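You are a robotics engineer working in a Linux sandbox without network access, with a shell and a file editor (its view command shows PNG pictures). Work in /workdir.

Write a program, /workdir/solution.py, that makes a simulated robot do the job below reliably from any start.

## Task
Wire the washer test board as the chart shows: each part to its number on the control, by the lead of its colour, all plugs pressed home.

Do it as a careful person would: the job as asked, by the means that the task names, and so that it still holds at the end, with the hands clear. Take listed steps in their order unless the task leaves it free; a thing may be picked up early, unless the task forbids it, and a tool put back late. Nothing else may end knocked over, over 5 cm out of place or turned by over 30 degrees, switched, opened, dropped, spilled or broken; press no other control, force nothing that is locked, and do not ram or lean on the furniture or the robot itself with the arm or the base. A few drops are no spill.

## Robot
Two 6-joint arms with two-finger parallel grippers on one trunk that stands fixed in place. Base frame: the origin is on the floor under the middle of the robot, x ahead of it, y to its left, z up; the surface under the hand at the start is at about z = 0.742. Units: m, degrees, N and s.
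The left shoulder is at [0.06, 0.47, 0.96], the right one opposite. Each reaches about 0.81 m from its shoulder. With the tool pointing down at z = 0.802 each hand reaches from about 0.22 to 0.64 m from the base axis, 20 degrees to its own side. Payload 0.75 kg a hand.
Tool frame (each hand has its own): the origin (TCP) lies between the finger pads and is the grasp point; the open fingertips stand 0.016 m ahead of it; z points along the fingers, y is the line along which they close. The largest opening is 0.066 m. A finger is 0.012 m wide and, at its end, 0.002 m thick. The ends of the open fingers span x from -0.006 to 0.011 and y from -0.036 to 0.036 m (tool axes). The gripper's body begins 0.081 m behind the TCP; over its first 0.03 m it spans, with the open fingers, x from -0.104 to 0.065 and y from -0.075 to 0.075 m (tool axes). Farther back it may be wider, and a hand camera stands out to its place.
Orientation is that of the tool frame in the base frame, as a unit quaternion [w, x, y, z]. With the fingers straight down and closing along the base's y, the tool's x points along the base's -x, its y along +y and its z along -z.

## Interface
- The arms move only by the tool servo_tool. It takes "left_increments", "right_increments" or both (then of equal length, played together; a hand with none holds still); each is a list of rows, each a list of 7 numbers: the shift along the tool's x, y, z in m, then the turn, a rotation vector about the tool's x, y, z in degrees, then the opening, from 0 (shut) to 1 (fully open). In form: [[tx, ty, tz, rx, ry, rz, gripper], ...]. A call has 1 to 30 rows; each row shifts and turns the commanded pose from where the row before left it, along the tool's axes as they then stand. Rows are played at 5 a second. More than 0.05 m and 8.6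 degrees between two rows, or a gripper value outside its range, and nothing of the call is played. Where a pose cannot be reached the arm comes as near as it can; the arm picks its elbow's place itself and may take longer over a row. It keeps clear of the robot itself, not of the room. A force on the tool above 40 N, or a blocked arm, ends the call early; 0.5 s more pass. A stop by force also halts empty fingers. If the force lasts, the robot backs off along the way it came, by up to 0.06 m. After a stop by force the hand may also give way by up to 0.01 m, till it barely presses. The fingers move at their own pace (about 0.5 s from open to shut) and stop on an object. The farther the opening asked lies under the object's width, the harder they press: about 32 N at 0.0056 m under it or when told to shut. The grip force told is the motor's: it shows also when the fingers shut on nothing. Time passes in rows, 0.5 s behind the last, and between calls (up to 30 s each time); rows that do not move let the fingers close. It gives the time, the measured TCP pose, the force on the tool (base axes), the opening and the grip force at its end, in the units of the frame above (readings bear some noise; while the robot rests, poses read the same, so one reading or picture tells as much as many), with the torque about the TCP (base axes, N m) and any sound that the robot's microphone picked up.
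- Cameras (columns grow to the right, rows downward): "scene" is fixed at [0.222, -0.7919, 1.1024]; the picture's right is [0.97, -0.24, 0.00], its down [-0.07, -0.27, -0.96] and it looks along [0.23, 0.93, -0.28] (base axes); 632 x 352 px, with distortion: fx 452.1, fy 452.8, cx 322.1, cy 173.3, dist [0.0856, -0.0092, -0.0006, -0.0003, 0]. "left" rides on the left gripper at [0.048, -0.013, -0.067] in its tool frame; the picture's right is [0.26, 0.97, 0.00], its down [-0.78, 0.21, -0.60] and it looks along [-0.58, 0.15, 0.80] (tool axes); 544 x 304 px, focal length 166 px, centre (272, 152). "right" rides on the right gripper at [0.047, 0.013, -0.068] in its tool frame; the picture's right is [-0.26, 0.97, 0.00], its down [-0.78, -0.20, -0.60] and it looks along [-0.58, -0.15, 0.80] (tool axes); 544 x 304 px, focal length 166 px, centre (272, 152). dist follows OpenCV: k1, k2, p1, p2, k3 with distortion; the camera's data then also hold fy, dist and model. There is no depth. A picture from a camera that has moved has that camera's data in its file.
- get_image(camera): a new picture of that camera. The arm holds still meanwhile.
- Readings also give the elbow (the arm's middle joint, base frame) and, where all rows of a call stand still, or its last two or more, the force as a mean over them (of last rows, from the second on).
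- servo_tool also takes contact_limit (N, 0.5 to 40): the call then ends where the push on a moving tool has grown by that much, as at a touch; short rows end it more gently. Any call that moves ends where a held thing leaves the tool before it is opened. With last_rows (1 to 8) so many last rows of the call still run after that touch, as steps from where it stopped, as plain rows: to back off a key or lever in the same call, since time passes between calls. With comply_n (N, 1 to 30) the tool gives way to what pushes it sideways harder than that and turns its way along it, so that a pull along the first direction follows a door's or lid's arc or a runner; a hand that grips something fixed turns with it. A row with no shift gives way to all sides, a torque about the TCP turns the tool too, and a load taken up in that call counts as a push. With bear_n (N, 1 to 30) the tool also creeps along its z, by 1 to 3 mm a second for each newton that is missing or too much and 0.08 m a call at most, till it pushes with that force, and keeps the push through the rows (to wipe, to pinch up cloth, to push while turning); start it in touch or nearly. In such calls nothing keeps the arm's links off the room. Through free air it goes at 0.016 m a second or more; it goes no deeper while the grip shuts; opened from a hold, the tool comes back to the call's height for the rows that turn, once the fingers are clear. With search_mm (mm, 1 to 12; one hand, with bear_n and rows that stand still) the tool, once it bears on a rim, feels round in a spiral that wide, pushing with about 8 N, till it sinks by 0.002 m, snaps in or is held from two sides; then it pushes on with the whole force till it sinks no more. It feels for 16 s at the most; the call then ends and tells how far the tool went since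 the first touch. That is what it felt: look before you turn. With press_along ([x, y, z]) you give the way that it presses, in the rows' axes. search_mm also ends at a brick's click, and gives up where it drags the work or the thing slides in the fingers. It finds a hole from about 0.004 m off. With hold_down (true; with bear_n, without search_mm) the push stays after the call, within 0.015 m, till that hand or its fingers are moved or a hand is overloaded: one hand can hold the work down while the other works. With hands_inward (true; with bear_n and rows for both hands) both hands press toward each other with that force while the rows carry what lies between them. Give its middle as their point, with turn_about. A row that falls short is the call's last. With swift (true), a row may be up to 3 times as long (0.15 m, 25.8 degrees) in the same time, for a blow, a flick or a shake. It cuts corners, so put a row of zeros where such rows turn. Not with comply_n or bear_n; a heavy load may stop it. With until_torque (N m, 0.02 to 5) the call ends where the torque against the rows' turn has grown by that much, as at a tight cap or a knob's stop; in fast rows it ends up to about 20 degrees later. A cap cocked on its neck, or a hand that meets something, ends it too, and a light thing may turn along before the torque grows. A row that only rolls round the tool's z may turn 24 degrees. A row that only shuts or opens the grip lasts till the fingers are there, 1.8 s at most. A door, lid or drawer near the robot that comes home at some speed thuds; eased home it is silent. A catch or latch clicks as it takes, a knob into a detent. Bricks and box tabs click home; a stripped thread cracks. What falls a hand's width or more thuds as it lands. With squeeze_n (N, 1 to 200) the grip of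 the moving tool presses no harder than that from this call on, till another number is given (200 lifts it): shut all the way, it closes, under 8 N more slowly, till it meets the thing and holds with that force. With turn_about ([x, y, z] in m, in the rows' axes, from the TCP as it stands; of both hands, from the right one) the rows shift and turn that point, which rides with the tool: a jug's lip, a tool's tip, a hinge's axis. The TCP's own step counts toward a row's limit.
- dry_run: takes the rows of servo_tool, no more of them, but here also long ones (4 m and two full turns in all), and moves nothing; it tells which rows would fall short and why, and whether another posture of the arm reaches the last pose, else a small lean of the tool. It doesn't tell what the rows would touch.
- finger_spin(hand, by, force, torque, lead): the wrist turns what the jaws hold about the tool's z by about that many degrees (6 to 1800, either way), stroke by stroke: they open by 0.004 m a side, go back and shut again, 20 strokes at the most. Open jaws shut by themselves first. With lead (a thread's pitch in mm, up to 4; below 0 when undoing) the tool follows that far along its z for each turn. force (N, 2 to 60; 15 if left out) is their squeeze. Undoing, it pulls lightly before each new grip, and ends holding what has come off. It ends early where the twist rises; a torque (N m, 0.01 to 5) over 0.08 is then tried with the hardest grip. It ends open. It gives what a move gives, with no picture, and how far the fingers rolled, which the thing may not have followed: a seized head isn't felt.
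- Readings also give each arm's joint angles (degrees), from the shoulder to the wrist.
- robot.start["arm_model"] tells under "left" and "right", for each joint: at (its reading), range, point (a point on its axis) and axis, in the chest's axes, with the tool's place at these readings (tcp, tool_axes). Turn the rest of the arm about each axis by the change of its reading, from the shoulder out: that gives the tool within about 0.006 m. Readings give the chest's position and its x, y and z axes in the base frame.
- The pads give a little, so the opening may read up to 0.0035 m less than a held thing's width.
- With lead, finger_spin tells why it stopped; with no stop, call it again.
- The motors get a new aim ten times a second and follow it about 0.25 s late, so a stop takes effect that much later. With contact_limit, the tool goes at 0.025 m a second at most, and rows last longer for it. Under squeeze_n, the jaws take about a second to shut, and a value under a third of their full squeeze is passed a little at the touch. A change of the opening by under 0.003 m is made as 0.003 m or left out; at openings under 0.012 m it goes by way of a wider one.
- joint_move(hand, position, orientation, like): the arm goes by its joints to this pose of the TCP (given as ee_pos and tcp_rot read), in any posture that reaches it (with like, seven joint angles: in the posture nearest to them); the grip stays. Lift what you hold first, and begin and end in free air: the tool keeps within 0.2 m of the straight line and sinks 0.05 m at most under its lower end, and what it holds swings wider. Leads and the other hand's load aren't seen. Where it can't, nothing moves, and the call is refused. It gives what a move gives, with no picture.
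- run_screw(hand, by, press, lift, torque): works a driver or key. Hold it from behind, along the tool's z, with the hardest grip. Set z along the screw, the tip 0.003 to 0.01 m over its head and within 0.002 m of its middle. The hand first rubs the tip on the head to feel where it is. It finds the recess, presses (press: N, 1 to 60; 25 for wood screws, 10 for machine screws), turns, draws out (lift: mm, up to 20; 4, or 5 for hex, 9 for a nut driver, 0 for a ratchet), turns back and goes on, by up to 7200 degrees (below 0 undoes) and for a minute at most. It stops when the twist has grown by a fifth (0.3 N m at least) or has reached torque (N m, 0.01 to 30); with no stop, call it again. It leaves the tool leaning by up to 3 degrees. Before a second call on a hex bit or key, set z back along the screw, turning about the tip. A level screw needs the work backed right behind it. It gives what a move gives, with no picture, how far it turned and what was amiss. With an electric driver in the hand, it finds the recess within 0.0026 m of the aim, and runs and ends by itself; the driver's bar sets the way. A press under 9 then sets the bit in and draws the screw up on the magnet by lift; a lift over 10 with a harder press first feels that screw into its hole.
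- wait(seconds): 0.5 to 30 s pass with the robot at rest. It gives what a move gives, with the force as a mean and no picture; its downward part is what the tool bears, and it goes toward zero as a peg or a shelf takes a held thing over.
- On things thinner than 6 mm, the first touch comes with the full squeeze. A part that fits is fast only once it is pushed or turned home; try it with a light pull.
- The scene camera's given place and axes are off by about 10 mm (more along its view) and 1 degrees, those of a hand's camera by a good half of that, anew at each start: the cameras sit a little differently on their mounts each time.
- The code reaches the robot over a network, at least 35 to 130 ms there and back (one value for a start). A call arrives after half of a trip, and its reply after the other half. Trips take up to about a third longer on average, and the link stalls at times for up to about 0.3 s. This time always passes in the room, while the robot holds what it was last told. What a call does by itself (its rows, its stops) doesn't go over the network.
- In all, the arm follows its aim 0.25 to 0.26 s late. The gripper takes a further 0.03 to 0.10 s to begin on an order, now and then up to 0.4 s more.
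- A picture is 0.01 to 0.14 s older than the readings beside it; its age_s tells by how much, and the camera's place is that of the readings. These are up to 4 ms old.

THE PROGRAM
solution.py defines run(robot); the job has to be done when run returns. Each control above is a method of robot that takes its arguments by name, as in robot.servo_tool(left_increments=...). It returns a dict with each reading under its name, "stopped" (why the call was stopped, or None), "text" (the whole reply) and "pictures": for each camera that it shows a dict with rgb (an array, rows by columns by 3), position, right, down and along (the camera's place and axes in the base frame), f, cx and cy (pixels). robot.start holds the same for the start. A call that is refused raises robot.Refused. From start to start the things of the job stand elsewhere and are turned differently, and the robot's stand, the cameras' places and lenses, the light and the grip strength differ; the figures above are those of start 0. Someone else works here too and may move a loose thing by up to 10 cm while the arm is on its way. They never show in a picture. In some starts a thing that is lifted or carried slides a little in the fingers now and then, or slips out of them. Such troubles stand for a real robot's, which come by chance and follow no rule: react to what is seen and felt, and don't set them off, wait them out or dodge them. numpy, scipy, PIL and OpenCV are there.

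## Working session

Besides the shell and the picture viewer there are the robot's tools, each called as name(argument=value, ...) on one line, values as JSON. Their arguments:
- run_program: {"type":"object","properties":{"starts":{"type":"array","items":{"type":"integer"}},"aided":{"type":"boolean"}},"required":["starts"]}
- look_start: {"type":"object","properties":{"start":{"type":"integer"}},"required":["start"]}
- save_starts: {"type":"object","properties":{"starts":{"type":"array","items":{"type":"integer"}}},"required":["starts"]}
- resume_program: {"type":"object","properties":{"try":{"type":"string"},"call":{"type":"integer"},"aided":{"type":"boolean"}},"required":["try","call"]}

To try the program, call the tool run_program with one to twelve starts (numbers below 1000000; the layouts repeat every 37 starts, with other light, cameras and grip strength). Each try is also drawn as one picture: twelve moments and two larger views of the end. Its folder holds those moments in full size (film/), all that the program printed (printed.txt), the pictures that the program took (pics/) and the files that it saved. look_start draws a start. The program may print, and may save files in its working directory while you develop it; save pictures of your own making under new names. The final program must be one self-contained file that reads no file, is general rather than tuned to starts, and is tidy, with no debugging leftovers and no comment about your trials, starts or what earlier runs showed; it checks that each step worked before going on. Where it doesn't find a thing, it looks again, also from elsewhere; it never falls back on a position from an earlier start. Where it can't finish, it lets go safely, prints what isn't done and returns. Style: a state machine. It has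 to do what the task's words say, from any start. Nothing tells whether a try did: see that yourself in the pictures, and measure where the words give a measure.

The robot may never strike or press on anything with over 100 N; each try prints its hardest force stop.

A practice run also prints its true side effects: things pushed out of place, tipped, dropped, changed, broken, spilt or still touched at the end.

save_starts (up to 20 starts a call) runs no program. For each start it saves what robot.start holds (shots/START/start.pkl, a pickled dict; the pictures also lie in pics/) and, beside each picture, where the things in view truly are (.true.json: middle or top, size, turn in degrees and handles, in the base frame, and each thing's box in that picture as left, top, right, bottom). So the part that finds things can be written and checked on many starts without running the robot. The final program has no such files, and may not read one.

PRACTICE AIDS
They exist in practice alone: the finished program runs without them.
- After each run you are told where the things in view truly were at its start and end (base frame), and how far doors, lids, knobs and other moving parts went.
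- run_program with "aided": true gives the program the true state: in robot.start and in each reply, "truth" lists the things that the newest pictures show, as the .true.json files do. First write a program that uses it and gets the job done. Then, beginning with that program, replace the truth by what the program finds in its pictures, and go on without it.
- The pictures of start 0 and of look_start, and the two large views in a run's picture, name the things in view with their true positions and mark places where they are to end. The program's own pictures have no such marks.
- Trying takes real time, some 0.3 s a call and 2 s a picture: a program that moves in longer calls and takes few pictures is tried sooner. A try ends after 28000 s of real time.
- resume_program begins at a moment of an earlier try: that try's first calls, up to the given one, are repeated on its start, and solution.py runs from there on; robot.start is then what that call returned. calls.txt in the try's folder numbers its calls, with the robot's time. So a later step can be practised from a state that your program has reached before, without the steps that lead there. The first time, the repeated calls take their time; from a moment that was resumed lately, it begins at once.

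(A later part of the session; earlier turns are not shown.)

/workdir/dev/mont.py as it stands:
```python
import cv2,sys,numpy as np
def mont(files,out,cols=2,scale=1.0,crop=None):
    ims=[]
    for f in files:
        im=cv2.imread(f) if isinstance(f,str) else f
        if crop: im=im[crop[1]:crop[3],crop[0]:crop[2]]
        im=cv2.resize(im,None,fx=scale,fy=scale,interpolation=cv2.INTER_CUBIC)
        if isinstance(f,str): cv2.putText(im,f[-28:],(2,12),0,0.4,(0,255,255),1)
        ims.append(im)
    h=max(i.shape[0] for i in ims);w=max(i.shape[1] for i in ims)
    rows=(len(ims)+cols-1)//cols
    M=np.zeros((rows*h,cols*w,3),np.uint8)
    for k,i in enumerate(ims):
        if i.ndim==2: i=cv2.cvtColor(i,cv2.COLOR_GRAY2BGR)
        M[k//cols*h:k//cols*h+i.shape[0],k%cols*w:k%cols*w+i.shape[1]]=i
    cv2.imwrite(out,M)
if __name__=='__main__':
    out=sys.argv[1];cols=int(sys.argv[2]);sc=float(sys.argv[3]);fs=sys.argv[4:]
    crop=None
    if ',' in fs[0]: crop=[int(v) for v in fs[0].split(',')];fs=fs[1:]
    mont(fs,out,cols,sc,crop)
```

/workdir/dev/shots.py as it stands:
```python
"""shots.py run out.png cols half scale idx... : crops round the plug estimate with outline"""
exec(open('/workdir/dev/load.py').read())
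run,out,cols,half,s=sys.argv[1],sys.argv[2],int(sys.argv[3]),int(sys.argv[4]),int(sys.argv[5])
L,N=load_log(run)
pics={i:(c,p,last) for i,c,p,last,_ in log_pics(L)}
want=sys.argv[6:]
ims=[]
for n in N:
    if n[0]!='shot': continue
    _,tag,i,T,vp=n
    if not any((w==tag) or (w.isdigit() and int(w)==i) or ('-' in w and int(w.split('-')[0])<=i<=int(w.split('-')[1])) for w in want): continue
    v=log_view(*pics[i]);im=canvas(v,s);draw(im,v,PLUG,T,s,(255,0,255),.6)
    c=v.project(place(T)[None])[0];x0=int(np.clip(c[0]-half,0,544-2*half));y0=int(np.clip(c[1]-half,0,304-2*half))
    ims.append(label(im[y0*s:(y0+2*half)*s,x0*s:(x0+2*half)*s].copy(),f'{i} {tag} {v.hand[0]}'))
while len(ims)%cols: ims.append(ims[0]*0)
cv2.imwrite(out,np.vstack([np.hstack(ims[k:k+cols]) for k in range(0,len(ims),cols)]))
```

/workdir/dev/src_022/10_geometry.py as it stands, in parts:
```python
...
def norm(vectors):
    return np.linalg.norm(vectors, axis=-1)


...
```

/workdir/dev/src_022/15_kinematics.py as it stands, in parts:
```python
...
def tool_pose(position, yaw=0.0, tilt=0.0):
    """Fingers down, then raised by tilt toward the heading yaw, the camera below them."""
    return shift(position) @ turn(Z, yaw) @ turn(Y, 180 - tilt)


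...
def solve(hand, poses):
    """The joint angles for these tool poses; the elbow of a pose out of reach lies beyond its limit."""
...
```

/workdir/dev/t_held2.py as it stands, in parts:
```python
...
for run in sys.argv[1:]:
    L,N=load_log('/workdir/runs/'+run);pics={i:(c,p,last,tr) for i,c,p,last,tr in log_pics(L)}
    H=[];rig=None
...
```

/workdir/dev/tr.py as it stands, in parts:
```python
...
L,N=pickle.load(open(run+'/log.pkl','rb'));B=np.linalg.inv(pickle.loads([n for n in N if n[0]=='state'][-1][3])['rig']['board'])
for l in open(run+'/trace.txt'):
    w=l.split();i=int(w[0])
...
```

run_program(starts=[0,1,2,6,8,21], aided=true)

```text
start 0: the program ran to its end; ended at 1988 s after 1417 calls; force stops 9, the hardest at 40 N; side effects: none; picture: runs/022_start0/film.png
truly, at the start (base frame, m): yellow lead middle [0.561, 0.438, 0.744]; yellow plug middle [0.516, 0.343, 0.748], turned 168.0 degrees; yellow plug middle [0.563, 0.333, 0.748], turned 168.0 degrees; red lead middle [0.433, -0.283, 0.744]; red plug middle [0.358, -0.209, 0.748], turned 32.0 degrees; red plug middle [0.398, -0.184, 0.748], turned 32.0 degrees; blue lead middle [0.28, 0.435, 0.744]; blue plug middle [0.279, 0.329, 0.748], turned -167.0 degrees; blue plug middle [0.326, 0.34, 0.748], turned -167.0 degrees; green lead middle [0.638, -0.256, 0.744]; green plug middle [0.548, -0.2, 0.748], turned 45.0 degrees; green plug middle [0.582, -0.166, 0.748], turned 45.0 degrees; black lead middle [0.385, 0.461, 0.744]; black plug middle [0.363, 0.357, 0.748], turned -179.0 degrees; black plug middle [0.411, 0.358, 0.748], turned -179.0 degrees
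truly, at the end (base frame, m): yellow lead middle [0.479, 0.223, 0.824]; yellow plug middle [0.379, 0.215, 0.799], turned 95.0 degrees; yellow plug middle [0.521, 0.136, 0.799], turned 95.0 degrees; red lead middle [0.474, 0.12, 0.833]; red plug middle [0.386, 0.144, 0.799], turned -85.0 degrees; red plug middle [0.516, 0.188, 0.799], turned 95.0 degrees; blue lead middle [0.581, 0.094, 0.827]; blue plug middle [0.534, 0.061, 0.798], turned 9.0 degrees; blue plug middle [0.531, 0.03, 0.803], turned 95.0 degrees; green lead middle [0.503, -0.012, 0.817]; green plug middle [0.399, 0.0, 0.799], turned 97.0 degrees; green plug middle [0.535, -0.019, 0.799], turned 94.0 degrees; black lead middle [0.491, -0.002, 0.823]; black plug middle [0.526, 0.084, 0.799], turned 94.0 degrees; black plug middle [0.406, -0.071, 0.799], turned -84.0 degrees
In meet: stopped in row 3 (right hand): the force on the tool passed its limit at 40 N (the readings are from after the stop); the commanded pose is now the measured one
In meet: stopped in row 4 (right hand): the force on the tool passed its limit at 40 N (the readings are from after the stop); the commanded pose is now the measured one
In meet: stopped in row 4 (right hand): the force on the tool passed its limit at 40 N (the readings are from after the stop); the commanded pose is now the measured one
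In put_down: stopped in row 6 (right hand): the force on the tool passed its limit at 40 N (the readings are from after the stop); the commanded pose is now the measured one
In pick: stopped in row 4 (right hand): the held thing left the tool; the commanded pose is now the measured one
In insert: stopped in row 1 (right hand): the force on the tool passed its limit at 40 N (the readings are from after the stop); the commanded pose is now the measured one
In insert: stopped in row 2 (left hand): the force on the tool passed its limit at 40 N (the readings are from after the stop); the commanded pose is now the measured one
In meet: stopped in row 4 (left hand): the force on the tool passed its limit at 40 N (the readings are from after the stop); the commanded pose is now the measured one
In meet: stopped in row 4 (left hand): the force on the tool passed its limit at 40 N (the readings are from after the stop); the commanded pose is now the measured one
In meet: stopped in row 4 (left hand): the force on the tool passed its limit at 40 N (the readings are from after the stop); the commanded pose is now the measured one
In put_down: stopped in row 6 (left hand): the held thing left the tool; the commanded pose is now the measured one
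In meet: stopped in row 26 (right hand): the arm was blocked; the commanded pose is now the measured one
In meet: stopped in row 5 (right hand): the held thing left the tool; the commanded pose is now the measured one
Not done: the blue lead is not plugged into the water valve.
Not done: the blue lead is not plugged into control 4.
real 2170 s, cpu 256 s, pics 536

start 1: the program ran to its end; ended at 1640 s after 1175 calls; force stops 0; side effects: none; picture: runs/022_start1/film.png
truly, at the start (base frame, m): yellow lead middle [0.626, 0.43, 0.736]; yellow plug middle [0.578, 0.335, 0.739], turned 166.0 degrees; yellow plug middle [0.625, 0.324, 0.739], turned 166.0 degrees; red lead middle [0.43, -0.321, 0.736]; red plug middle [0.426, -0.216, 0.739], turned -11.0 degrees; red plug middle [0.473, -0.225, 0.739], turned -11.0 degrees; blue lead middle [0.4, 0.426, 0.736]; blue plug middle [0.356, 0.33, 0.739], turned 169.0 degrees; blue plug middle [0.403, 0.32, 0.739], turned 169.0 degrees; green lead middle [0.56, -0.347, 0.736]; green plug middle [0.549, -0.241, 0.739], turned -7.0 degrees; green plug middle [0.597, -0.248, 0.739], turned -7.0 degrees; black lead middle [0.487, 0.439, 0.736]; black plug middle [0.471, 0.334, 0.739], turned -176.0 degrees; black plug middle [0.519, 0.338, 0.739], turned -176.0 degrees
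truly, at the end (base frame, m): yellow lead middle [0.545, 0.174, 0.83]; yellow plug middle [0.451, 0.186, 0.791], turned 95.0 degrees; yellow plug middle [0.593, 0.108, 0.79], turned 96.0 degrees; red lead middle [0.549, 0.091, 0.814]; red plug middle [0.458, 0.114, 0.791], turned -83.0 degrees; red plug middle [0.588, 0.16, 0.79], turned 96.0 degrees; blue lead middle [0.466, 0.057, 0.837]; blue plug middle [0.465, 0.043, 0.79], turned 97.0 degrees; blue plug middle [0.509, -0.038, 0.757], turned -160.0 degrees; green lead middle [0.56, -0.069, 0.793]; green plug middle [0.472, -0.029, 0.791], turned 96.0 degrees; green plug middle [0.609, -0.048, 0.79], turned -86.0 degrees; black lead middle [0.538, -0.091, 0.781]; black plug middle [0.69, -0.114, 0.744], turned -100.0 degrees; black plug middle [0.479, -0.101, 0.791], turned -84.0 degrees
Not done: the blue lead is not plugged into control 4.
Not done: the black lead is not plugged into control 3.
real 1838 s, cpu 222 s, pics 404

start 2: the program ran to its end; ended at 1519 s after 1031 calls; force stops 9, the hardest at 57 N; side effects: none; picture: runs/022_start2/film.png
truly, at the start (base frame, m): yellow lead middle [0.476, 0.286, 0.733]; yellow plug middle [0.447, 0.184, 0.736], turned 177.0 degrees; yellow plug middle [0.495, 0.182, 0.736], turned 177.0 degrees; red lead middle [0.269, -0.414, 0.733]; red plug middle [0.246, -0.311, 0.736], turned 0.0 degrees; red plug middle [0.294, -0.311, 0.736], turned 0.0 degrees; blue lead middle [0.264, 0.291, 0.733]; blue plug middle [0.234, 0.189, 0.736], turned 177.0 degrees; blue plug middle [0.282, 0.186, 0.736], turned 177.0 degrees; green lead middle [0.416, -0.461, 0.733]; green plug middle [0.405, -0.356, 0.736], turned -7.0 degrees;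 green plug middle [0.452, -0.361, 0.736], turned -7.0 degrees; black lead middle [0.363, 0.28, 0.733]; black plug middle [0.355, 0.174, 0.736], turned -171.0 degrees; black plug middle [0.403, 0.181, 0.736], turned -171.0 degrees; wiring chart middle [0.667, 0.025, 0.863], turned -79.0 degrees
truly, at the end (base frame, m): yellow lead middle [0.446, 0.046, 0.805]; yellow plug middle [0.343, 0.075, 0.788], turned 88.0 degrees; yellow plug middle [0.474, -0.021, 0.788], turned 89.0 degrees; red lead middle [0.429, 0.046, 0.804]; red plug middle [0.465, 0.123, 0.739], turned 121.0 degrees; red plug middle [0.34, 0.003, 0.788], turned -91.0 degrees; blue lead middle [0.434, -0.118, 0.834]; blue plug middle [0.337, -0.07, 0.789], turned 88.0 degrees; blue plug middle [0.47, -0.125, 0.788], turned -92.0 degrees; green lead middle [0.443, -0.132, 0.808]; green plug middle [0.468, -0.178, 0.788], turned 88.0 degrees; green plug middle [0.336, -0.141, 0.788], turned 89.0 degrees; black lead middle [0.422, -0.141, 0.794]; black plug middle [0.472, -0.074, 0.788], turned 88.0 degrees; black plug middle [0.333, -0.213, 0.788], turned 88.0 degrees
In hand_over: the other hand got no hold of the plug
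In recover: a pose was out of reach
In hand_over: the other hand got no hold of the plug
In hand_over: a pose was out of reach
In pick: stopped in row 1 (left hand): the force on the tool passed its limit at 46 N (the readings are from after the stop); the commanded pose is now the measured one
In pick: stopped in row 1 (left hand): the force on the tool passed its limit at 49 N (the readings are from after the stop); the commanded pose is now the measured one
In hand_over: the plug has slipped out
In insert: the plug has slipped out
In pick: stopped in row 1 (left hand): the force on the tool passed its limit at 43 N (the readings are from after the stop); the commanded pose is now the measured one
In pick: stopped in row 2 (left hand): the force on the tool passed its limit at 40 N (the readings are from after the stop); the commanded pose is now the measured one
In pick: stopped in row 1 (left hand): the force on the tool passed its limit at 44 N (the readings are from after the stop); the commanded pose is now the measured one
Not done: the red lead is not plugged into control 1.
real 1900 s, cpu 158 s, pics 294

start 6: the program ran to its end; ended at 1476 s after 985 calls; force stops 9, the hardest at 40 N; side effects: none; picture: runs/022_start6/film.png
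truly, at the start (base frame, m): yellow lead middle [0.657, 0.336, 0.735]; yellow plug middle [0.623, 0.236, 0.738], turned 174.0 degrees; yellow plug middle [0.671, 0.231, 0.738], turned 174.0 degrees; red lead middle [0.314, -0.378, 0.735]; red plug middle [0.334, -0.274, 0.738], turned -24.0 degrees; red plug middle [0.377, -0.293, 0.738], turned -24.0 degrees; blue lead middle [0.514, 0.386, 0.735]; blue plug middle [0.464, 0.292, 0.738], turned 165.0 degrees; blue plug middle [0.511, 0.28, 0.738], turned 165.0 degrees; green lead middle [0.539, -0.375, 0.735]; green plug middle [0.566, -0.272, 0.738], turned -28.0 degrees; green plug middle [0.608, -0.295, 0.738], turned -28.0 degrees; black lead middle [0.493, 0.31, 0.74]; black plug middle [0.477, 0.208, 0.738], turned -177.0 degrees; black plug middle [0.525, 0.21, 0.738], turned -177.0 degrees
truly, at the end (base frame, m): yellow lead middle [0.559, 0.114, 0.83]; yellow plug middle [0.585, 0.018, 0.789], turned 86.0 degrees; red lead middle [0.536, 0.016, 0.815]; red plug middle [0.589, 0.07, 0.789], turned -96.0 degrees; red plug middle [0.453, 0.047, 0.79], turned -94.0 degrees; blue lead middle [0.497, -0.109, 0.841]; blue plug middle [0.447, -0.025, 0.79], turned -93.0 degrees; blue plug middle [0.577, -0.086, 0.79], turned -94.0 degrees; green lead middle [0.541, -0.114, 0.814]; green plug middle [0.442, -0.096, 0.79], turned 86.0 degrees; green plug middle [0.574, -0.138, 0.79], turned 85.0 degrees; black lead middle [0.501, -0.115, 0.818]; black plug middle [0.438, -0.167, 0.79], turned -94.0 degrees; black plug middle [0.581, -0.035, 0.79], turned 86.0 degrees
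In insert: stopped in row 2 (left hand): the force on the tool passed its limit at 40 N (the readings are from after the stop); the commanded pose is now the measured one
In meet: stopped in row 4 (left hand): the force on the tool passed its limit at 40 N (the readings are from after the stop); the commanded pose is now the measured one
In meet: stopped in row 4 (left hand): the force on the tool passed its limit at 40 N (the readings are from after the stop); the commanded pose is now the measured one
In put_down: stopped in row 3 (left hand): the force on the tool passed its limit at 40 N (the readings are from after the stop); the commanded pose is now the measured one
In put_down: stopped in row 4 (left hand): the force on the tool passed its limit at 40 N (the readings are from after the stop); the commanded pose is now the measured one
In meet: stopped in row 3 (left hand): the force on the tool passed its limit at 40 N (the readings are from after the stop); the commanded pose is now the measured one
In meet: stopped in row 4 (left hand): the force on the tool passed its limit at 40 N (the readings are from after the stop); the commanded pose is now the measured one
In meet: stopped in row 4 (left hand): the force on the tool passed its limit at 40 N (the readings are from after the stop); the commanded pose is now the measured one
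In put_down: stopped in row 4 (left hand): the force on the tool passed its limit at 40 N (the readings are from after the stop); the commanded pose is now the measured one
In put_down: stopped in row 5 (left hand): the held thing left the tool; the commanded pose is now the measured one
real 1901 s, cpu 158 s, pics 288

start 8: the program ran to its end; ended at 1067 s after 659 calls; force stops 0; side effects: none; picture: runs/022_start8/film.png
truly, at the start (base frame, m): yellow lead middle [0.569, 0.383, 0.753]; yellow plug middle [0.533, 0.284, 0.756], turned 173.0 degrees; yellow plug middle [0.58, 0.278, 0.756], turned 173.0 degrees; red lead middle [0.401, -0.323, 0.753]; red plug middle [0.336, -0.24, 0.756], turned 25.0 degrees; red plug middle [0.38, -0.22, 0.756], turned 25.0 degrees; blue lead middle [0.356, 0.409, 0.753]; blue plug middle [0.333, 0.305, 0.756], turned -179.0 degrees; blue plug middle [0.381, 0.306, 0.756], turned -179.0 degrees; green lead middle [0.482, -0.334, 0.753]; green plug middle [0.454, -0.232, 0.756], turned 2.0 degrees; green plug middle [0.502, -0.23, 0.756], turned 2.0 degrees; black lead middle [0.467, 0.367, 0.753]; black plug middle [0.433, 0.267, 0.756], turned 175.0 degrees; black plug middle [0.481, 0.262, 0.756], turned 175.0 degrees; wiring chart middle [0.764, 0.091, 0.883], turned -76.0 degrees
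truly, at the end (base frame, m): yellow lead middle [0.512, 0.149, 0.836]; yellow plug middle [0.415, 0.155, 0.808], turned 87.0 degrees; yellow plug middle [0.545, 0.059, 0.808], turned -91.0 degrees; red lead middle [0.497, 0.048, 0.833]; red plug middle [0.412, 0.083, 0.807], turned -92.0 degrees; red plug middle [0.547, 0.111, 0.807], turned 88.0 degrees; blue lead middle [0.462, -0.069, 0.87]; blue plug middle [0.409, 0.011, 0.808], turned 87.0 degrees; blue plug middle [0.542, -0.045, 0.807], turned -93.0 degrees; green lead middle [0.51, -0.095, 0.829]; green plug middle [0.407, -0.061, 0.807], turned 89.0 degrees; green plug middle [0.539, -0.097, 0.808], turned -92.0 degrees; black lead middle [0.452, -0.03, 0.85]; black plug middle [0.543, 0.007, 0.808], turned 88.0 degrees; black plug middle [0.404, -0.132, 0.808], turned -92.0 degrees
In hand_over: the other hand got no hold of the plug
real 1387 s, cpu 95 s, pics 190

start 21: the program ran to its end; ended at 974 s after 649 calls; force stops 0; side effects: none; picture: runs/022_start21/film.png
truly, at the start (base frame, m): yellow lead middle [0.661, 0.303, 0.751]; yellow plug middle [0.657, 0.197, 0.754], turned -169.0 degrees; yellow plug middle [0.704, 0.206, 0.754], turned -169.0 degrees; red lead middle [0.41, -0.407, 0.751]; red plug middle [0.364, -0.312, 0.754], turned 12.0 degrees; red plug middle [0.411, -0.302, 0.754], turned 12.0 degrees; blue lead middle [0.351, 0.303, 0.751]; blue plug middle [0.363, 0.197, 0.754], turned -160.0 degrees; blue plug middle [0.408, 0.213, 0.754], turned -160.0 degrees; green lead middle [0.635, -0.39, 0.751]; green plug middle [0.577, -0.301, 0.754], turned 20.0 degrees; green plug middle [0.622, -0.285, 0.754], turned 20.0 degrees; black lead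 middle [0.556, 0.299, 0.751]; black plug middle [0.509, 0.204, 0.754], turned 167.0 degrees; black plug middle [0.556, 0.193, 0.754], turned 167.0 degrees
truly, at the end (base frame, m): yellow lead middle [0.554, 0.086, 0.816]; yellow plug middle [0.465, 0.106, 0.807], turned 83.0 degrees; yellow plug middle [0.587, 0.0, 0.806], turned -96.0 degrees; red lead middle [0.542, 0.071, 0.816]; red plug middle [0.457, 0.035, 0.806], turned -97.0 degrees; red plug middle [0.594, 0.052, 0.807], turned -97.0 degrees; blue lead middle [0.54, -0.032, 0.838]; blue plug middle [0.574, -0.104, 0.806], turned -97.0 degrees; blue plug middle [0.448, -0.036, 0.806], turned -97.0 degrees; green lead middle [0.537, -0.129, 0.83]; green plug middle [0.439, -0.107, 0.806], turned 83.0 degrees; green plug middle [0.568, -0.155, 0.806], turned 83.0 degrees; black lead middle [0.531, -0.156, 0.826]; black plug middle [0.431, -0.179, 0.807], turned -95.0 degrees; black plug middle [0.581, -0.053, 0.806], turned 83.0 degrees
real 1260 s, cpu 96 s, pics 190
```

```bash
cd /workdir && cat > dev/stats.py <<'EOF'
"""stats.py runglob: per-socket summary"""
import sys,glob,re
for d in sorted(sum((glob.glob('/workdir/runs/'+g) for g in sys.argv[1:]),[])):
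    try: T=open(d+'/trace.txt').read().splitlines()
    except: continue
    o=''
    for l in T:
        w=l.split()
        if len(w)<3: continue
        k=w[2]
        if k=='=====': o+=' |'+w[0]+w[3][:3]+('P' if '(0,' in l else 'C')+':'
        elif k=='seen': o+='s' if '|' in o else ''
        elif k=='pick': o+='p'
        elif k=='shut': g=float(w[4]);o+='W' if 14<g<18.5 else 'N' if 8<g<=14 else '(%.0f)'%g
        elif k=='meet': o+='m'
        elif k=='hover': o+='h'
        elif k=='pressed': o+=('S' if 'search' in l else '' if float(w[3])<10 else '.')+('!' if 'True' in l else '')
        elif k=='MISHAP': o+='#'
        elif k=='no': o+='X'
    print(d[14:],re.sub('s{4,}',lambda m:'s%d'%len(m[0]),o))
EOF
python3 dev/stats.py '022_*'; cat > dev/presses.py <<'EOF'
import sys,glob,re,numpy as np
vec=lambda l:[np.array(x.split(),float) for x in re.findall(r'\[([^\]]*)\]',l)]
for d in sorted(sum((glob.glob('/workdir/runs/'+g) for g in sys.argv[1:]),[])):
    o='';print(d[14:],end='')
    for l in open(d+'/trace.txt'):
        w=l.split();k=w[2];t=float(w[1][1:])
        if k=='=====': name=w[3][:3]+('P' if '(0,' in l else 'C')+w[-1][0]
        if k=='held': held=l.split('moved')[0].split()[-1];share=l.split('[')[0].split()[-2]
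        if k=='hover': print(f'\n{w[0]} {name} a{float(held):.0f} s{float(share)*100:.0f}',end='')
        if k=='pressed':
            v=vec(l)[0]
            print(' %.1f'%v[2]+('!' if 'True' in l else '')+('(%.0f,%.0f)'%tuple(v[:2]) if w[3]=='9' else '')+('S%.0f'%(t-t0) if 'search' in l else ''),end='')
        if k in('pressed','hover'): t0=t
    print()
EOF
python3 dev/presses.py 022_start{6,8,21,0}
```

```text
022_start0  |47greP:sppWmWWh.! |101greC:sppNmNWh....m#m#m#X# |167greC:s9ppW# |249greC:s9ppWmNWhS.h...! |380yelP:sppWmWWhS....h..! |447yelC:sppNmNWh..! |500redP:sppWmWh..! |545redC:sppWmNWh..! |593blaP:sppWmWhS....#mNWh..! |688blaC:sppWmWh.! |728bluC:sppWmWWh....#m#m#m#X# |788bluC:sssppNm#m# |827bluC:s5 |882bluP:s5 |938bluP:s5 |994bluP:s5 |1050bluC:s5 |1106bluC:s5 |1162bluC:s5 |1218bluP:s5 |1274bluP:s5pp |1342bluP:s5
022_start1  |47greP:sppWmNWh...! |101greC:sppWmWWh..! |152yelP:sppWmWWh.! |213yelC:sppNmWWhS....! |274redP:sppWmWh..! |322redC:ssppWmNWh...! |382blaP:sppWmWh..! |425blaC:ss |438blaC:s9 |493blaC:s10 |555bluC:sppWmWmNWmNWmNWX |654bluC:sppWmWWmNWmWWmNWX |767bluC:sppWmWWmNWmWWmNWX |877bluP:sppWmWh..! |925blaC:s |932blaC:s |938blaC:s9 |994bluC:s6 |1049bluC:s6 |1105bluC:s4
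022_start2  |47greP:sppWm(19)WWh..! |98greC:sppWmWWh..! |147yelP:sppWmNWh.! |194yelC:ssppWmWWh..! |257redP:sppWm(21)Wh..! |302redC:sppWmWWh....h....m(0)(0)(0)##m(0)(0)(0)#m#X |456redC:spp# |474redC:spp# |492blaP:sppWm(6)N# |541blaP:s5pp(21) |590blaP:sppWm(24)Wh..! |640blaC:sppWmWWh.! |692bluC:sppWmWh....# |747bluC:sppWm(22)(21)WWh..! |808bluP:sppWmWWhS.! |860redC:spp# |878redC:s8pp# |945redC:s9pp#
022_start21  |47greP:sppWmWWhS...! |103greC:sppNmNWh..! |158yelP:spp(19) |180yelP:sppWmWWhS! |232yelC:sssppWmWWh..! |300redP:sppWmWh..! |359redC:sppWmWWh..! |409blaP:sppWmWhS! |454blaC:ssppWmWWh...! |522bluC:sppWmWh..! |566bluP:sssppNmNWh..!
022_start6  |47greP:sppWmWWh...! |96greC:sppNmNWh..! |147yelP:sppWmWWhS...! |208yelC:sppWmNWh....#m#m#mNWhS....hS....h....X#X#X |342yelC:sppNX |360yelC:sppNmNWhS....hS....m#m#m#X#X# |445redP:sppWmWh..! |485redC:sppWmWWh..! |543blaP:sppWmWh.! |588blaC:sppNmNWh..! |639bluC:sppWmWh...! |690bluP:sppWmWWhS! |743yelC:sss |801yelC:s6ppNmWWh....h....mNWh...!
022_start8  |47greP:sppWmWWhS..! |100greC:sppWmWWh....hS.hS....m(5)(5)(5)#mWWh..! |247yelP:sppWmWWhS....! |305yelC:sssppWmWWh...! |375redP:sppWmWh..! |417redC:sppWmWWhS...! |473blaP:sppWmWh..! |514blaC:ssppWmWh..! |560bluC:sppWmWh..! |600bluP:sppWmWh..!
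022_start0
95 grePr a30 s66 -0.1 2.4(0,0) 6.4!
150 greCr a40 s73 1.4 3.7(0,1) 5.6 6.7 6.6 6.8
356 greCr a37 s71 -3.1 -0.2(4,7) 1.2(3,5)S18 1.2
372 greCr a49 s68 0.3 3.0(0,0) 4.3 4.8 9.0!
423 yelPl a26 s58 -0.3 -0.2(-1,-1) 5.0(0,1)S17 5.0 5.1 5.4 7.4
440 yelPl a18 s59 0.9 2.6(0,1) 3.8 7.5!
493 yelCl a27 s61 1.3 3.0(-0,1) 6.3 9.2!
538 redPl a27 s60 1.8 3.6(-1,0) 4.7 9.4!
586 redCl a24 s63 1.6 3.8(-1,0) 6.3 9.3!
631 blaPr a30 s67 0.1 0.2(1,2) 4.5(0,-0)S19 4.7 4.6 5.7 5.9
681 blaPr a24 s71 1.2 3.4(1,0) 4.9 7.9!
722 blaCl a30 s54 1.3 5.1(0,0) 9.6!
770 bluCl a38 s56 0.8 3.8(1,-0) 4.6 6.6 6.8 8.0
022_start21
92 grePr a28 s63 0.7 2.0(-1,0) 4.8(-1,-0)S19 5.2 7.6 9.6!
151 greCr a26 s66 2.7 5.0(-0,1) 8.0 10.9!
225 yelPl a27 s70 0.9 1.6(-0,-0) 7.5!(-1,-0)S12
293 yelCl a54 s78 0.8 3.7(0,-1) 5.6 8.7!
352 redPl a32 s72 0.9 3.2(-1,-0) 4.6 8.5!
402 redCl a41 s73 2.2 3.5(0,0) 5.5 7.9!
447 blaPr a27 s59 0.3 0.5(0,1) 8.0!(-0,-0)S14
514 blaCr a45 s66 1.1 3.4(0,0) 4.5 7.0 9.9!
559 bluCr a29 s63 2.6 4.6(0,0) 7.7 10.2!
627 bluPr a29 s64 1.8 4.5(-1,0) 7.2 9.8!
022_start6
88 grePr a32 s60 0.8 3.2(-1,0) 4.8 6.0 8.8!
140 greCr a30 s67 2.3 4.6(0,0) 6.2 9.3!
197 yelPl a24 s74 0.5 1.9(1,0) 4.8(-3,-1)S19 4.9 5.2 9.0!
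252 yelCl a47 s76 0.1 2.4(-1,0) 4.0 4.1 4.2 4.2
291 yelCl a48 s77 0.4 0.5(-0,-1) 5.7(-4,-0)S19 5.6 5.5 5.5 5.9
309 yelCl a47 s64 -0.1 0.0(-0,-1) 4.9(-0,-0)S15 5.2 5.1 5.3 5.5
327 yelCl a44 s66 1.1 3.1(-1,0) 4.4 4.5 4.5 4.9
407 yelCl a50 s77 1.3 1.6(1,-0) 6.0(-2,0)S19 6.1 6.2 6.4 6.6
424 yelCl a41 s62 0.3 0.3(0,-1) 5.5(2,0)S19 5.1 5.3 5.5 6.0
478 redPl a30 s67 1.9 4.4(-1,0) 7.5 9.4!
536 redCl a35 s67 1.5 3.5(-0,0) 5.0 9.1!
582 blaPr a29 s62 1.7 4.5(-1,0) 8.2!
632 blaCr a50 s64 2.6 3.9(0,-0) 5.9 9.2!
682 bluCr a38 s55 0.7 3.3(-0,-1) 5.0 5.6 9.0!
736 bluPr a32 s60 1.0 2.0(-1,-0) 8.7!(-1,-0)S18
907 yelCl a45 s75 0.9 2.5(-0,0) 3.2 4.5 4.9 5.1
924 yelCl a40 s59 0.5 2.4(-0,0) 2.7 2.7 3.5 4.0
963 yelCl a49 s75 1.2 3.3(1,-0) 4.7 7.5 9.4!
022_start8
90 grePr a28 s70 0.4 0.6(1,-1) 5.7(0,-1)S18 5.8 9.5!
147 greCr a31 s67 1.9 3.9(0,-1) 5.9 7.8 8.0 9.3
166 greCr a24 s52 -4.7 -4.6(0,1) 1.2(-0,-0)S18 1.6
180 greCr a14 s52 -2.0 -1.5(0,1) 4.8(4,-2)S18 5.1 6.0 9.0 22.0
240 greCr a30 s68 2.3 3.5(1,-1) 5.7 10.0!
293 yelPl a23 s73 0.6 0.8(-0,-1) 4.8(-1,-0)S18 5.0 5.2 8.1 9.5!
367 yelCl a31 s70 1.6 3.0(0,-0) 4.9 6.3 10.3!
410 redPl a26 s72 1.8 3.9(-1,-0) 6.8 9.9!
462 redCl a28 s70 1.0 2.1(0,0) 6.2(1,0)S19 6.3 8.4 10.4!
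507 blaPr a25 s63 2.0 3.5(0,-0) 5.3 9.4!
553 blaCl a41 s66 1.4 3.9(-0,0) 5.8 9.5!
593 bluCr a32 s66 1.5 4.3(-0,-1) 6.2 10.2!
638 bluPl a27 s70 1.7 3.9(0,0) 5.7 8.4!
```

```bash
cd /workdir && cat > dev/ins.py <<'EOF'
"""ins.py run a b: readings + true pose of the nearest plug for each call"""
exec(open('/workdir/dev/load.py').read())
run=sys.argv[1];L,N=pickle.load(open(f'/workdir/runs/{run}/log.pkl','rb'));a,b=map(int,sys.argv[2:4])
d=pickle.loads([n for n in N if n[0]=='state' and n[2]<=a][-1][3]);h=d['job']['holder'] or d['job']['inserter'];col=d['job']['colour']
T={}
for l in open(f'/workdir/runs/{run}/trace.txt'): T.setdefault(int(l.split()[0]),[]).append(' '.join(l.split()[2:])[:75])
for i in range(a,b+1):
    n,k,o=L[i];s=f'{i} '
    if h+'_ee_pos' in o: p=np.array(o[h+'_ee_pos']);s+='z%.1f F%s T%s g%.1f/%.0f'%(p[2]*1000,np.round(o[h+'_contact_force']).astype(int),np.round(o[h+'_ft_torque'],2),o[h+'_finger_gap']*1000,o[h+'_gripper_force'])
    else:
        t=min([t for t in o.get('truth') or [] if t['name']==col+' plug'],key=lambda t:norm(np.array(t['centre'])-p),default=None) if 'p' in dir() else None
        if t: s+=f"TRUE {t['centre']} tilt {t.get('tilt')} yaw {t.get('yaw')}"
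    print(s,*[l[:14] for l in o.get('text','').splitlines() if l.startswith('heard')],*T.get(i,[]))
EOF
python3 dev/ins.py 022_start0 148 163; python3 dev/ins.py 022_start6 250 266; python3 dev/shots.py runs/022_start6 view/a.png 4 70 2 252 260 291 304 309 327 907 915
```

```text
148 z829.8 F[-4 -6  2] T[-0.03  0.05  0.04] g16.9/32
149 z824.9 F[4 6 0] T[-0.04  0.01 -0.09] g16.9/32
150 TRUE [0.535, -0.019, 0.81] tilt 2 yaw 95.0 hover [0.2 0.6 -2.2 -0.2 -0.0 0.1] [52 54 57 -39 47 70]
151 z821.3 F[-6 -6  6] T[-0.06  0.07  0.  ] g16.7/32 pressed 2 False [0.8 -0.1 1.4 0.4 -0.1 -0.3] [-5.7 -6.5 5.6]
152 z819.0 F[-2 -2 12] T[-0.01 -0.02 -0.07] g16.7/32 pressed 9 False [0.5 0.6 3.7 0.5 -0.1 -0.3] [-1.7 -1.9 11.9]
153 z817.1 F[ 0 -1 17] T[-0.07  0.06  0.02] g16.7/32 pressed 13 False [0.6 0.7 5.6 0.6 -0.1 -0.2] [-0.5 -0.7 16.8]
154 z816.0 F[ 3  5 21] T[ 0.02  0.06 -0.05] g16.7/32 pressed 19 False [0.3 0.5 6.7 0.7 -0.3 -0.3] [2.9 4.7 21]
155 z816.0 F[ 5  6 24] T[ 0.05 -0.09 -0.01] g16.7/33 pressed 25 False [0.4 0.5 6.6 0.7 -0.4 -0.3] [4.8 5.9 24]
156 z815.9 F[ 3  4 26] T[ 0.1  -0.29  0.11] g16.7/32 pressed 30 False [0.5 0.4 6.8 0.8 -0.4 -0.2] [3.4 4.2 26]
157 z815.7 F[-5 -4  5] T[-0.21  0.23 -0.15] g16.7/32
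158 TRUE [0.535, -0.019, 0.802] tilt 2 yaw 95.0
159 z816.6 F[ 20  20 -10] T[ 0.45 -0.3   0.  ] g16.9/32
160 TRUE [0.534, -0.02, 0.802] tilt 4 yaw 95.0 held right 0.494 53.3 [4.0 19.5] 54.4 moved [-0.9 4.3] 14.5 meet 1.91 [69 -97 215] [0.9 -0.0 0.3] 0.199 [32 32 69 57 62 101] [33 36 85 
161 z817.1 F[ 3  3 -1] T[0.06 0.05 0.19] g16.9/32 STOP stopped in row 3 (right hand): the force on the tool passed its limit  MISHAP meet stopped in row 3 (right hand): the force on the tool passed its meet 1.6 [-11.4 -55 223] [0.9 0.3 0.2] 0.194 [42 26 73 47 61 83] [34 25 90 
162 z817.2 F[2 1 0] T[0.   0.07 0.13] g16.9/31 STOP stopped in row 4 (right hand): the force on the tool passed its limit  MISHAP meet stopped in row 4 (right hand): the force on the tool passed its meet 1.6 [-6.3 -65 229] [0.9 0.3 0.1] 0.2 [41 24 74 46 60 81] [34 26 87 78 
163 z817.4 F[2 1 1] T[0.07 0.08 0.02] g16.9/32 STOP stopped in row 4 (right hand): the force on the tool passed its limit  MISHAP meet stopped in row 4 (right hand): the force on the tool passed its no handover
250 z827.6 F[ 1 -2  2] T[0.05 0.07 0.05] g16.9/30
251 z814.4 F[-7  9  3] T[-0.04  0.   -0.07] g16.9/30
252 TRUE [0.587, 0.018, 0.799] tilt 3 yaw -94.0 hover [-0.1 0.3 -1.3 -0.3 0.1 0.0] [50 63 45 -47 46 74]
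253 z812.9 F[ 1 -2  4] T[0.08 0.11 0.03] g16.9/30 pressed 2 False [-0.9 0.1 0.1 0.2 -0.3 -0.4] [0.9 -1.9 3.6]
254 z810.6 F[0 2 8] T[-0.19 -0.1  -0.13] g16.9/31 pressed 9 False [-0.8 0.2 2.4 0.2 -0.3 -0.1] [-0.5 1.5 8.2]
255 z809.0 F[-2  3 14] T[-0.16 -0.11 -0.12] g16.9/30 pressed 13 False [-0.7 0.4 4.0 0.0 -0.3 -0.3] [-1.6 2.7 14.4]
256 z808.9 F[ 0  2 16] T[-0.29 -0.16 -0.08] g16.9/30 pressed 19 False [-0.6 0.3 4.1 -0.1 -0.3 -0.3] [-0.3 2.2 15.9]
257 z808.8 F[ 7 -6 15] T[-0.14 -0.39 -0.12] g16.9/30 pressed 25 False [-0.6 0.3 4.2 -0.1 -0.3 -0.3] [7.0 -6.5 15.3]
258 z808.8 F[ 13 -13  15] T[-0.25 -0.46 -0.24] g16.9/30 pressed 30 False [-0.4 0.4 4.2 -0.1 -0.3 -0.3] [12.6 -12.9 15.3]
259 z808.8 F[-8  9  0] T[0.08 0.01 0.04] g16.9/30
260 TRUE [0.586, 0.018, 0.794] tilt 3 yaw -95.0
261 z809.9 F[ 22 -23  -9] T[-0.36 -0.3  -0.04] g17.0/30
262 TRUE [0.585, 0.018, 0.795] tilt 2 yaw -95.0 held left 0.635 75.4 [6.3 12.1] 46.5 moved [-0.8 0.3] -0.501
263 z809.8 F[ 2 -1  0] T[-0.02 -0.12  0.04] g16.9/30 STOP stopped in row 2 (left hand): the force on the tool passed its limit a MISHAP insert stopped in row 2 (left hand): the force on the tool passed it meet 1.84 [-17.7 32 186] [0.9 0.3 0.2] 0.193 [35 33 77 62 60 105] [36 33 81
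264 z810.4 F[-2  3  0] T[0.03 0.01 0.18] g17.1/30 STOP stopped in row 4 (left hand): the force on the tool passed its limit a MISHAP meet stopped in row 4 (left hand): the force on the tool passed its  meet 1.73 [-3.4 48 206] [1.0 -0.0 0.2] 0.201 [33 32 74 57 62 92] [34 38 79 
265 z815.6 F[-6  8  2] T[-0.01  0.06  0.02] g17.0/30 STOP stopped in row 4 (left hand): the force on the tool passed its limit a MISHAP meet stopped in row 4 (left hand): the force on the tool passed its  meet 1.67 [-48 38 194] [0.9 -0.3 0.2] 0.201 [36 30 79 60 63 66] [36 35 81 8
266 z967.8 F[ 8 -6  0] T[ 0.02 -0.09  0.03] g17.0/30
```

View /workdir/view/a.png

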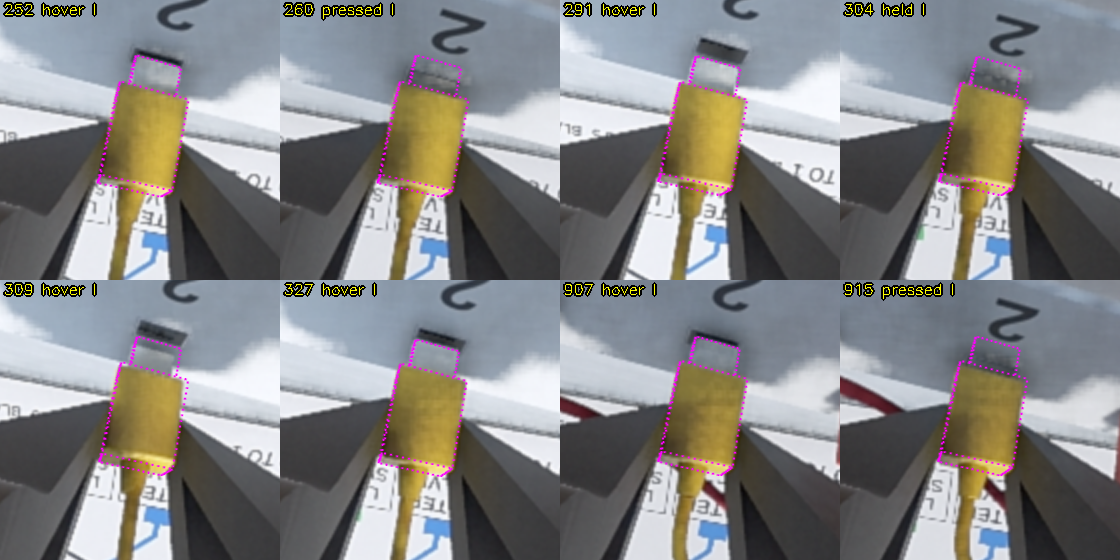

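```bash
cd /workdir && python3 - <<'EOF'
exec(open('/workdir/dev/load.py').read())
L,N=pickle.load(open(f'/workdir/runs/022_start6/log.pkl','rb'))
print([j['range'] for j in L[0][2]['arm_model']['left']['joints']] if 'joints' in L[0][2]['arm_model']['left'] else L[0][2]['arm_model']['left'])
for r in (.66,.69,.72):
  print(r,[ (a,solve('left',tool_pose([.06+.53,.47-np.sqrt(r*r-.53**2),.809],0,a)).round()[1:3].tolist()) for a in (30,40,50,60,70)])
for s in (2,):
  L,N=pickle.load(open(f'/workdir/runs/022_start{s}/log.pkl','rb'))
  for i,(n,k,o) in enumerate(L):
    if 'out of reach' in o.get('text',''): print(i,[l for l in o['text'].splitlines() if 'reach' in l],o['left_joint angles'],o['right_joint angles'])
EOF
grep -n "66\|limit" dev/kin.py | head; sed -n '/^555 /,/^654 /p' runs/022_start1/trace.txt | cut -c1-170 | head -22
```

```text
{'at': [51.54, 14.84, 0.0, 77.42, 0.03, 89.12, 51.32], 'range': [[-175.0, 175.0], [-104.0, 70.0], [0.0, 0.0], [2.0, 178.0], [-175.0, 175.0], [-105.0, 126.0], [-175.0, 175.0]], 'point': [[0.06, 0.47, -0.0481], [0.06, 0.47, 0.0], [0.06, 0.47, 0.0], [0.1436, 0.3648, 0.2748], [0.2679, 0.2083, 0.2669], [0.3301, 0.1301, 0.2629], [0.3284, 0.132, 0.1582]], 'axis': [[0.0, 0.0, -1.0], [0.783, 0.622, 0.0], [0.0, 0.0, 0.0], [0.783, 0.622, 0.0], [-0.6215, 0.7824, 0.0394], [0.783, 0.622, -0.0005], [0.0154, -0.0186, 0.9997]], 'slides': [False, False, False, False, False, False, False], 'tcp': [0.3271, 0.1338, 0.0632], 'tool_axes': [[-0.9999, 0.0028, 0.0146], [0.003, 0.9998, 0.0186], [-0.0146, 0.0186, -0.9997]]}
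0.66 [(30, [61.0, 43.0]), (40, [57.0, 55.0]), (50, [56.0, 63.0]), (60, [56.0, 68.0]), (70, [59.0, 70.0])]
0.69 [(30, [77.0, 0.0]), (40, [69.0, 31.0]), (50, [65.0, 44.0]), (60, [64.0, 51.0]), (70, [66.0, 54.0])]
0.72 [(30, [77.0, -33.0]), (40, [78.0, -14.0]), (50, [81.0, 1.0]), (60, [84.0, 11.0]), (70, [80.0, 25.0])]
423 ['right hand out of reach, approached as far as the arm can: row 3 (row 3: joint 2 at its end (1 is at the shoulder); short by 0.012 m and 1.0 degrees)'] [37.3, 47.9, 0.0, 74.8, 99.0, 91.1, 30.3] [32.8, 68.0, 0.0, 15.7, 110.3, 115.8, -79.5]
450 ['right hand out of reach, approached as far as the arm can: row 1 (row 1: the arm would meet the other arm; short by 0.007 m and 1.0 degrees)'] [58.8, 23.3, 0.0, 72.9, -20.9, 57.2, -34.9] [50.9, 19.0, 0.0, 89.1, 26.1, 28.5, 110.8]
555 t824 seen black [-172 227 -38 26] [-173 236 -42 27] [-163 290 7.3 15.1] [-173 238 -38 21] [-173 276 -37 27]
555 t824 ===== blue (134.7, -52) right
561 t832 seen blue [-33 283 -40 76] [-79 297 -40 67] [-31 287 -42 36] [-32 284 -37 36] [-77 298 -40 33]
563 t839 pick left 0.788 0.448 [-33 283 -40] [57 -1.9 -0.5] [-0.0 -112 -0.0]
565 t840 pick left 0.787 0.424 [-33 283 -40] [57 -0.5 -0.7] [-0.0 -105 -0.0]
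569 t845 shut left 16.9 [-6.9 0.7 15.8] 105
571 t847 held left 0.683 93.7 [-7.1 16.1] 106 moved [-0.2 0.4] 0.715
571 t847 meet 2.17 [-77 27 475] [-0.3 -0.4 0.9] 0.0603 [29 2.3 89 99 59 63] [42 24 66 106 55 55]
575 t857 held left right 0.69 162 [-6.9 16.1] 105 moved [0.3 -0.0] -0.75
577 t861 shut right 16.9 [7.2 -2.2 13.0] 60.3
581 t863 held left right 0.713 133 [8.4 14.6] 60.5 moved [1.2 1.6] 0.228
582 t867 meet 1.73 [-90 -111 439] [0.7 0.6 0.4] 0.0624 [30 4.2 78 62 65 65] [74 26 68 -101 57 -34] [30 4.4 77 62 65 65]
586 t879 held left right 0.693 139 [8.3 14.0] 59.1 moved [-0.1 -0.6] -1.34
589 t882 shut left 11 [-4.5 -0.9 19.5] 135
594 t886 held left right 0.557 120 [-4.9 18.9] 134 moved [-0.4 -0.6] -0.669
597 t890 shut right 16.9 [6.2 0.1 12.6] 59.8
601 t892 held left right 0.744 134 [5.4 13.1] 60 moved [-0.8 0.4] 0.221
602 t898 meet 1.46 [-83 -113 437] [0.7 0.6 0.4] 0.061 [30 4.5 77 60 64 66] [73 26 69 -104 56 -31] [30 4.6 77 60 64 66]
606 t907 held left right 0.685 130 [5.2 13.8] 60.7 moved [-0.2 0.8] 0.693
610 t912 shut left 10.8 [-4.4 -1.0 19.1] 135
615 t915 held left right 0.557 112 [-5.0 18.5] 135 moved [-0.6 -0.7] -0.234
618 t919 shut right 16.9 [7.2 -0.6 12.2] 60.1
```

```bash
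cd /workdir && sed -n '/^382 /,/^493 /p' runs/022_start1/trace.txt | cut -c1-150 | grep -v pressed | head -14; echo; sed -n '/^3[45][0-9] /,/^541 /p' runs/022_start2/trace.txt | cut -c1-190 | grep -v "STOP\|seen\|pressed 2 \|pressed 9\|pressed 13"
```

```text
382 t583 ===== black (0, -144) right
388 t591 seen black [35 290 -41 70] [84 288 -41 71] [87 294 -41 31] [85 290 -42 32] [36 293 -38 26]
390 t595 pick left 0.731 0.161 [84 289 -40] [57 -3.5 -0.4] [-143 -0.0 110]
392 t596 pick left 0.734 0.159 [84 289 -39] [57 -3.2 -0.6] [-143 -0.0 110]
395 t600 shut left 16.9 [13.7 0.1 15.1] -105
397 t602 held left 0.742 77.8 [14.3 14.7] -103 moved [0.6 -0.4] 2.29
397 t602 meet 1.8 [-95 47 450] [-0.2 -1.0 0.1] 0.0622 [26 7.3 78 82 74 0.8] [75 22 74 -110 49 21]
401 t613 held left right 0.681 127 [13.4 16.1] -106 moved [-0.8 1.4] -3.36
404 t617 shut right 16.9 [5.9 -0.3 14.2] 27.7
408 t620 held left right 0.663 125 [4.9 14.7] 25.2 moved [-1.0 0.5] -2.5
412 t635 held right 0.663 61 [4.1 16.0] 26.9 moved [-0.8 1.2] 1.7
418 t640 hover [0.0 -0.2 -2.5 -0.2 0.2 0.2] [47 38 84 -25 40 58]
425 t649 ===== black (134.7, 0) left
431 t656 seen black [204 -190 -38 72] [-170 -214 -38 19.0] [4.7 -127 3.5 36] [201 -191 -39 40] [28 -148 -27 38]

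341 t529 held left 0.614 67.3 [5.2 15.8] 29.7 moved [-0.7 0.8] -0.954
344 t530 hover [-0.7 0.3 -3.6 -0.1 0.0 -0.2] [56 50 63 -35 54 66]
348 t535 pressed 19 False [-0.9 0.4 5.0 -0.1 -0.3 0.1] [-0.7 3.3 21]
349 t536 pressed 25 False [-0.6 0.6 7.1 -0.2 -0.2 0.1] [2.5 -1.9 23]
350 t537 pressed 30 False [-0.5 0.6 7.2 -0.2 -0.2 0.1] [-2.3 4.3 28]
354 t542 held left 0.482 49.4 [6.7 11.6] 14.8 moved [1.5 -4.1] -14.9
367 t554 hover [2.9 -1.4 -0.9 -0.3 0.4 0.3] [52 58 44 -17.1 70 50]
371 t559 pressed 19 False [5.2 -0.2 15.5 -0.1 0.3 0.1] [1.1 -2.4 0.2]
372 t562 pressed 25 False [5.2 -0.3 15.5 -0.0 0.0 0.3] [1.1 -1.4 -0.5]
373 t566 pressed 30 False [5.2 -0.4 15.5 0.1 -0.1 0.2] [0.4 -2.8 0.3]
377 t570 held left 0.384 24.4 [7.4 18.8] -25.9 moved [0.7 7.2] -40.7
377 t570 meet 3.53 [31 54 231] [0.9 -0.4 -0.2] 0.204 [38 48 74 99 91 30] [33 31 89 88 77 -57] [46 22 84 46 49 73]
381 t584 held left right 0.415 86.8 [-7.5 18.6] -91.5 moved [-15.0 -0.3] -65.7
394 t603 shut right 0 [37 -11.1 1.4] 133
407 t616 shut right 0 [75 -12.8 -9.7] 130
420 t628 shut right 0 [57 -12.4 -2.9] 132
421 t629 MISHAP hand_over the other hand got no hold of the plug
423 t632 MISHAP recover a pose was out of reach
426 t640 meet 3.89 [70 69 226] [-0.8 0.3 0.5] 0.209 [52 23 75 5.0 51 -56] [36 35 101 127 76 12.2] [37 35 92 104 69 27]
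430 t651 held left right 0.422 91.3 [-7.6 11.0] -115 moved [-0.0 -7.6] -23.8
433 t657 shut right 0 [-3.9 0.9 19.7] 135
436 t660 shut right 0 [-5.4 0.5 19.7] 135
439 t664 shut right 0 [-7.0 -0.3 21] 135
440 t665 MISHAP hand_over the other hand got no hold of the plug
443 t671 meet 3.43 [62 81 226] [-0.7 0.5 0.6] 0.206 [59 24 72 -20 57 -35] [38 30 102 121 65 10.3] [36 38 93 110 79 13.5]
447 t677 held left right 0.521 121 [-2.2 -1.1] -166 moved [5.3 -12.1] -50.8
450 t687 MISHAP hand_over a pose was out of reach
453 t693 no handover
456 t702 ===== red (134.7, 104) left
464 t714 pick left 0.722 0.56 [124 196 -35] [-2.4 -57 -0.6] [-75 -75 -66]
466 t715 pick left 0.746 0.559 [124 196 -36] [-0.1 -57 -1.3] [-75 -75 -66]
471 t720 MISHAP pick stopped in row 1 (left hand): the force on the tool passed its limit at 46 N (the readings are from after the stop); the commanded pose is now the measured one
474 t726 ===== red (134.7, 104) left
482 t738 pick left 0.703 0.564 [123 196 -36] [-1.0 -57 -0.4] [-75 -75 -66]
484 t739 pick left 0.742 0.56 [123 196 -36] [0.4 -57 -1.2] [-75 -75 -66]
489 t744 MISHAP pick stopped in row 1 (left hand): the force on the tool passed its limit at 49 N (the readings are from after the stop); the commanded pose is now the measured one
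492 t750 ===== black (0, -144) right
500 t760 pick left 0.736 0.138 [9.2 244 -39] [-57 4.0 2.7] [-0.0 105 -0.0]
502 t762 pick left 0.745 0.145 [9.3 244 -39] [-57 4.1 1.4] [0.0 105 -0.0]
506 t766 shut left 16.8 [13.5 0.1 15.7] -105
508 t768 held left 0.653 66.3 [13.7 15.7] -105 moved [0.2 0.0] 0.0211
508 t768 meet 2.01 [14.6 157 458] [-0.1 -1.0 0.1] 0.0616 [29 9.6 76 74 79 -1.7] [76 21 75 -111 45 18.4]
512 t779 held left right 0.616 112 [13.8 15.7] -103 moved [0.1 0.0] 1.97
520 t786 shut right 5.5 [8.5 6.6 28] 30.9
533 t798 shut right 10.5 [11.9 6.3 26] 31.4
535 t800 MISHAP hand_over the plug has slipped out
541 t813 ===== black (0, -144) right
```

```bash
cd /workdir && python3 - <<'EOF'
exec(open('/workdir/dev/load.py').read())
B=pickle.load(open('dev/boards.pkl','rb'));print(type(B),len(B));k=list(B)[0] if isinstance(B,dict) else 0;print(B[k])
EOF
python3 - <<'EOF'
import re,glob
for d in sorted(glob.glob('/workdir/runs/022_*')):
    o=d[14:];done=set();first=False
    for l in open(d+'/trace.txt'):
        w=l.split()
        if w[2]=='=====': col=w[3];first=col in done
        if w[2]=='pressed' and 'True' in l: done^={col}
        if w[2]=='seen' and first:
            v=max([list(map(float,x.split())) for x in re.findall(r'\[([^\]]*)\]',l)] or [[0]*4],key=lambda v:v[3])
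            if v[3]>60: o+=' %s(%.0f,%.0f,%.0f)'%(col[:3],*v[:3]);first=False
    print(o)
EOF
python3 dev/shots.py runs/022_start2 view/a.png 2 150 1 511 512
```

```text
<class 'dict'> 37
[[ 0.998 -0.067  0.     0.388]
 [ 0.067  0.998  0.     0.067]
 [ 0.     0.     1.     0.79 ]
 [ 0.     0.     0.     1.   ]]
022_start0 gre(96,-299,-35) yel(123,285,-35) red(124,213,-33) bla(-3,-361,-40)
022_start1 gre(90,-280,-38) yel(16,383,-35) red(8,224,-33) bla(204,-190,-38) bla(202,-192,-39) bla(202,-191,-38) bla(207,-179,-37) bla(210,-176,-41) bla(209,-176,-40)
022_start2 gre(66,-300,-40) yel(186,185,-37) red(102,202,-34) red(124,196,-36) red(124,196,-37) bla(55,-238,-40) blu(127,-257,-39) red(123,195,-37)
022_start21 gre(117,-291,-35) yel(24,374,-37) red(100,276,-35) bla(33,-389,-38) blu(98,-197,-31)
022_start6 gre(88,-292,-36) yel(88,296,-36) yel(174,245,-34) yel(155,265,-32) red(85,202,-31) bla(27,-284,-32) blu(115,-271,-40)
022_start8 gre(92,-291,-36) yel(36,349,-42) red(117,196,-34) bla(123,-211,-39) blu(109,-290,-39)
```

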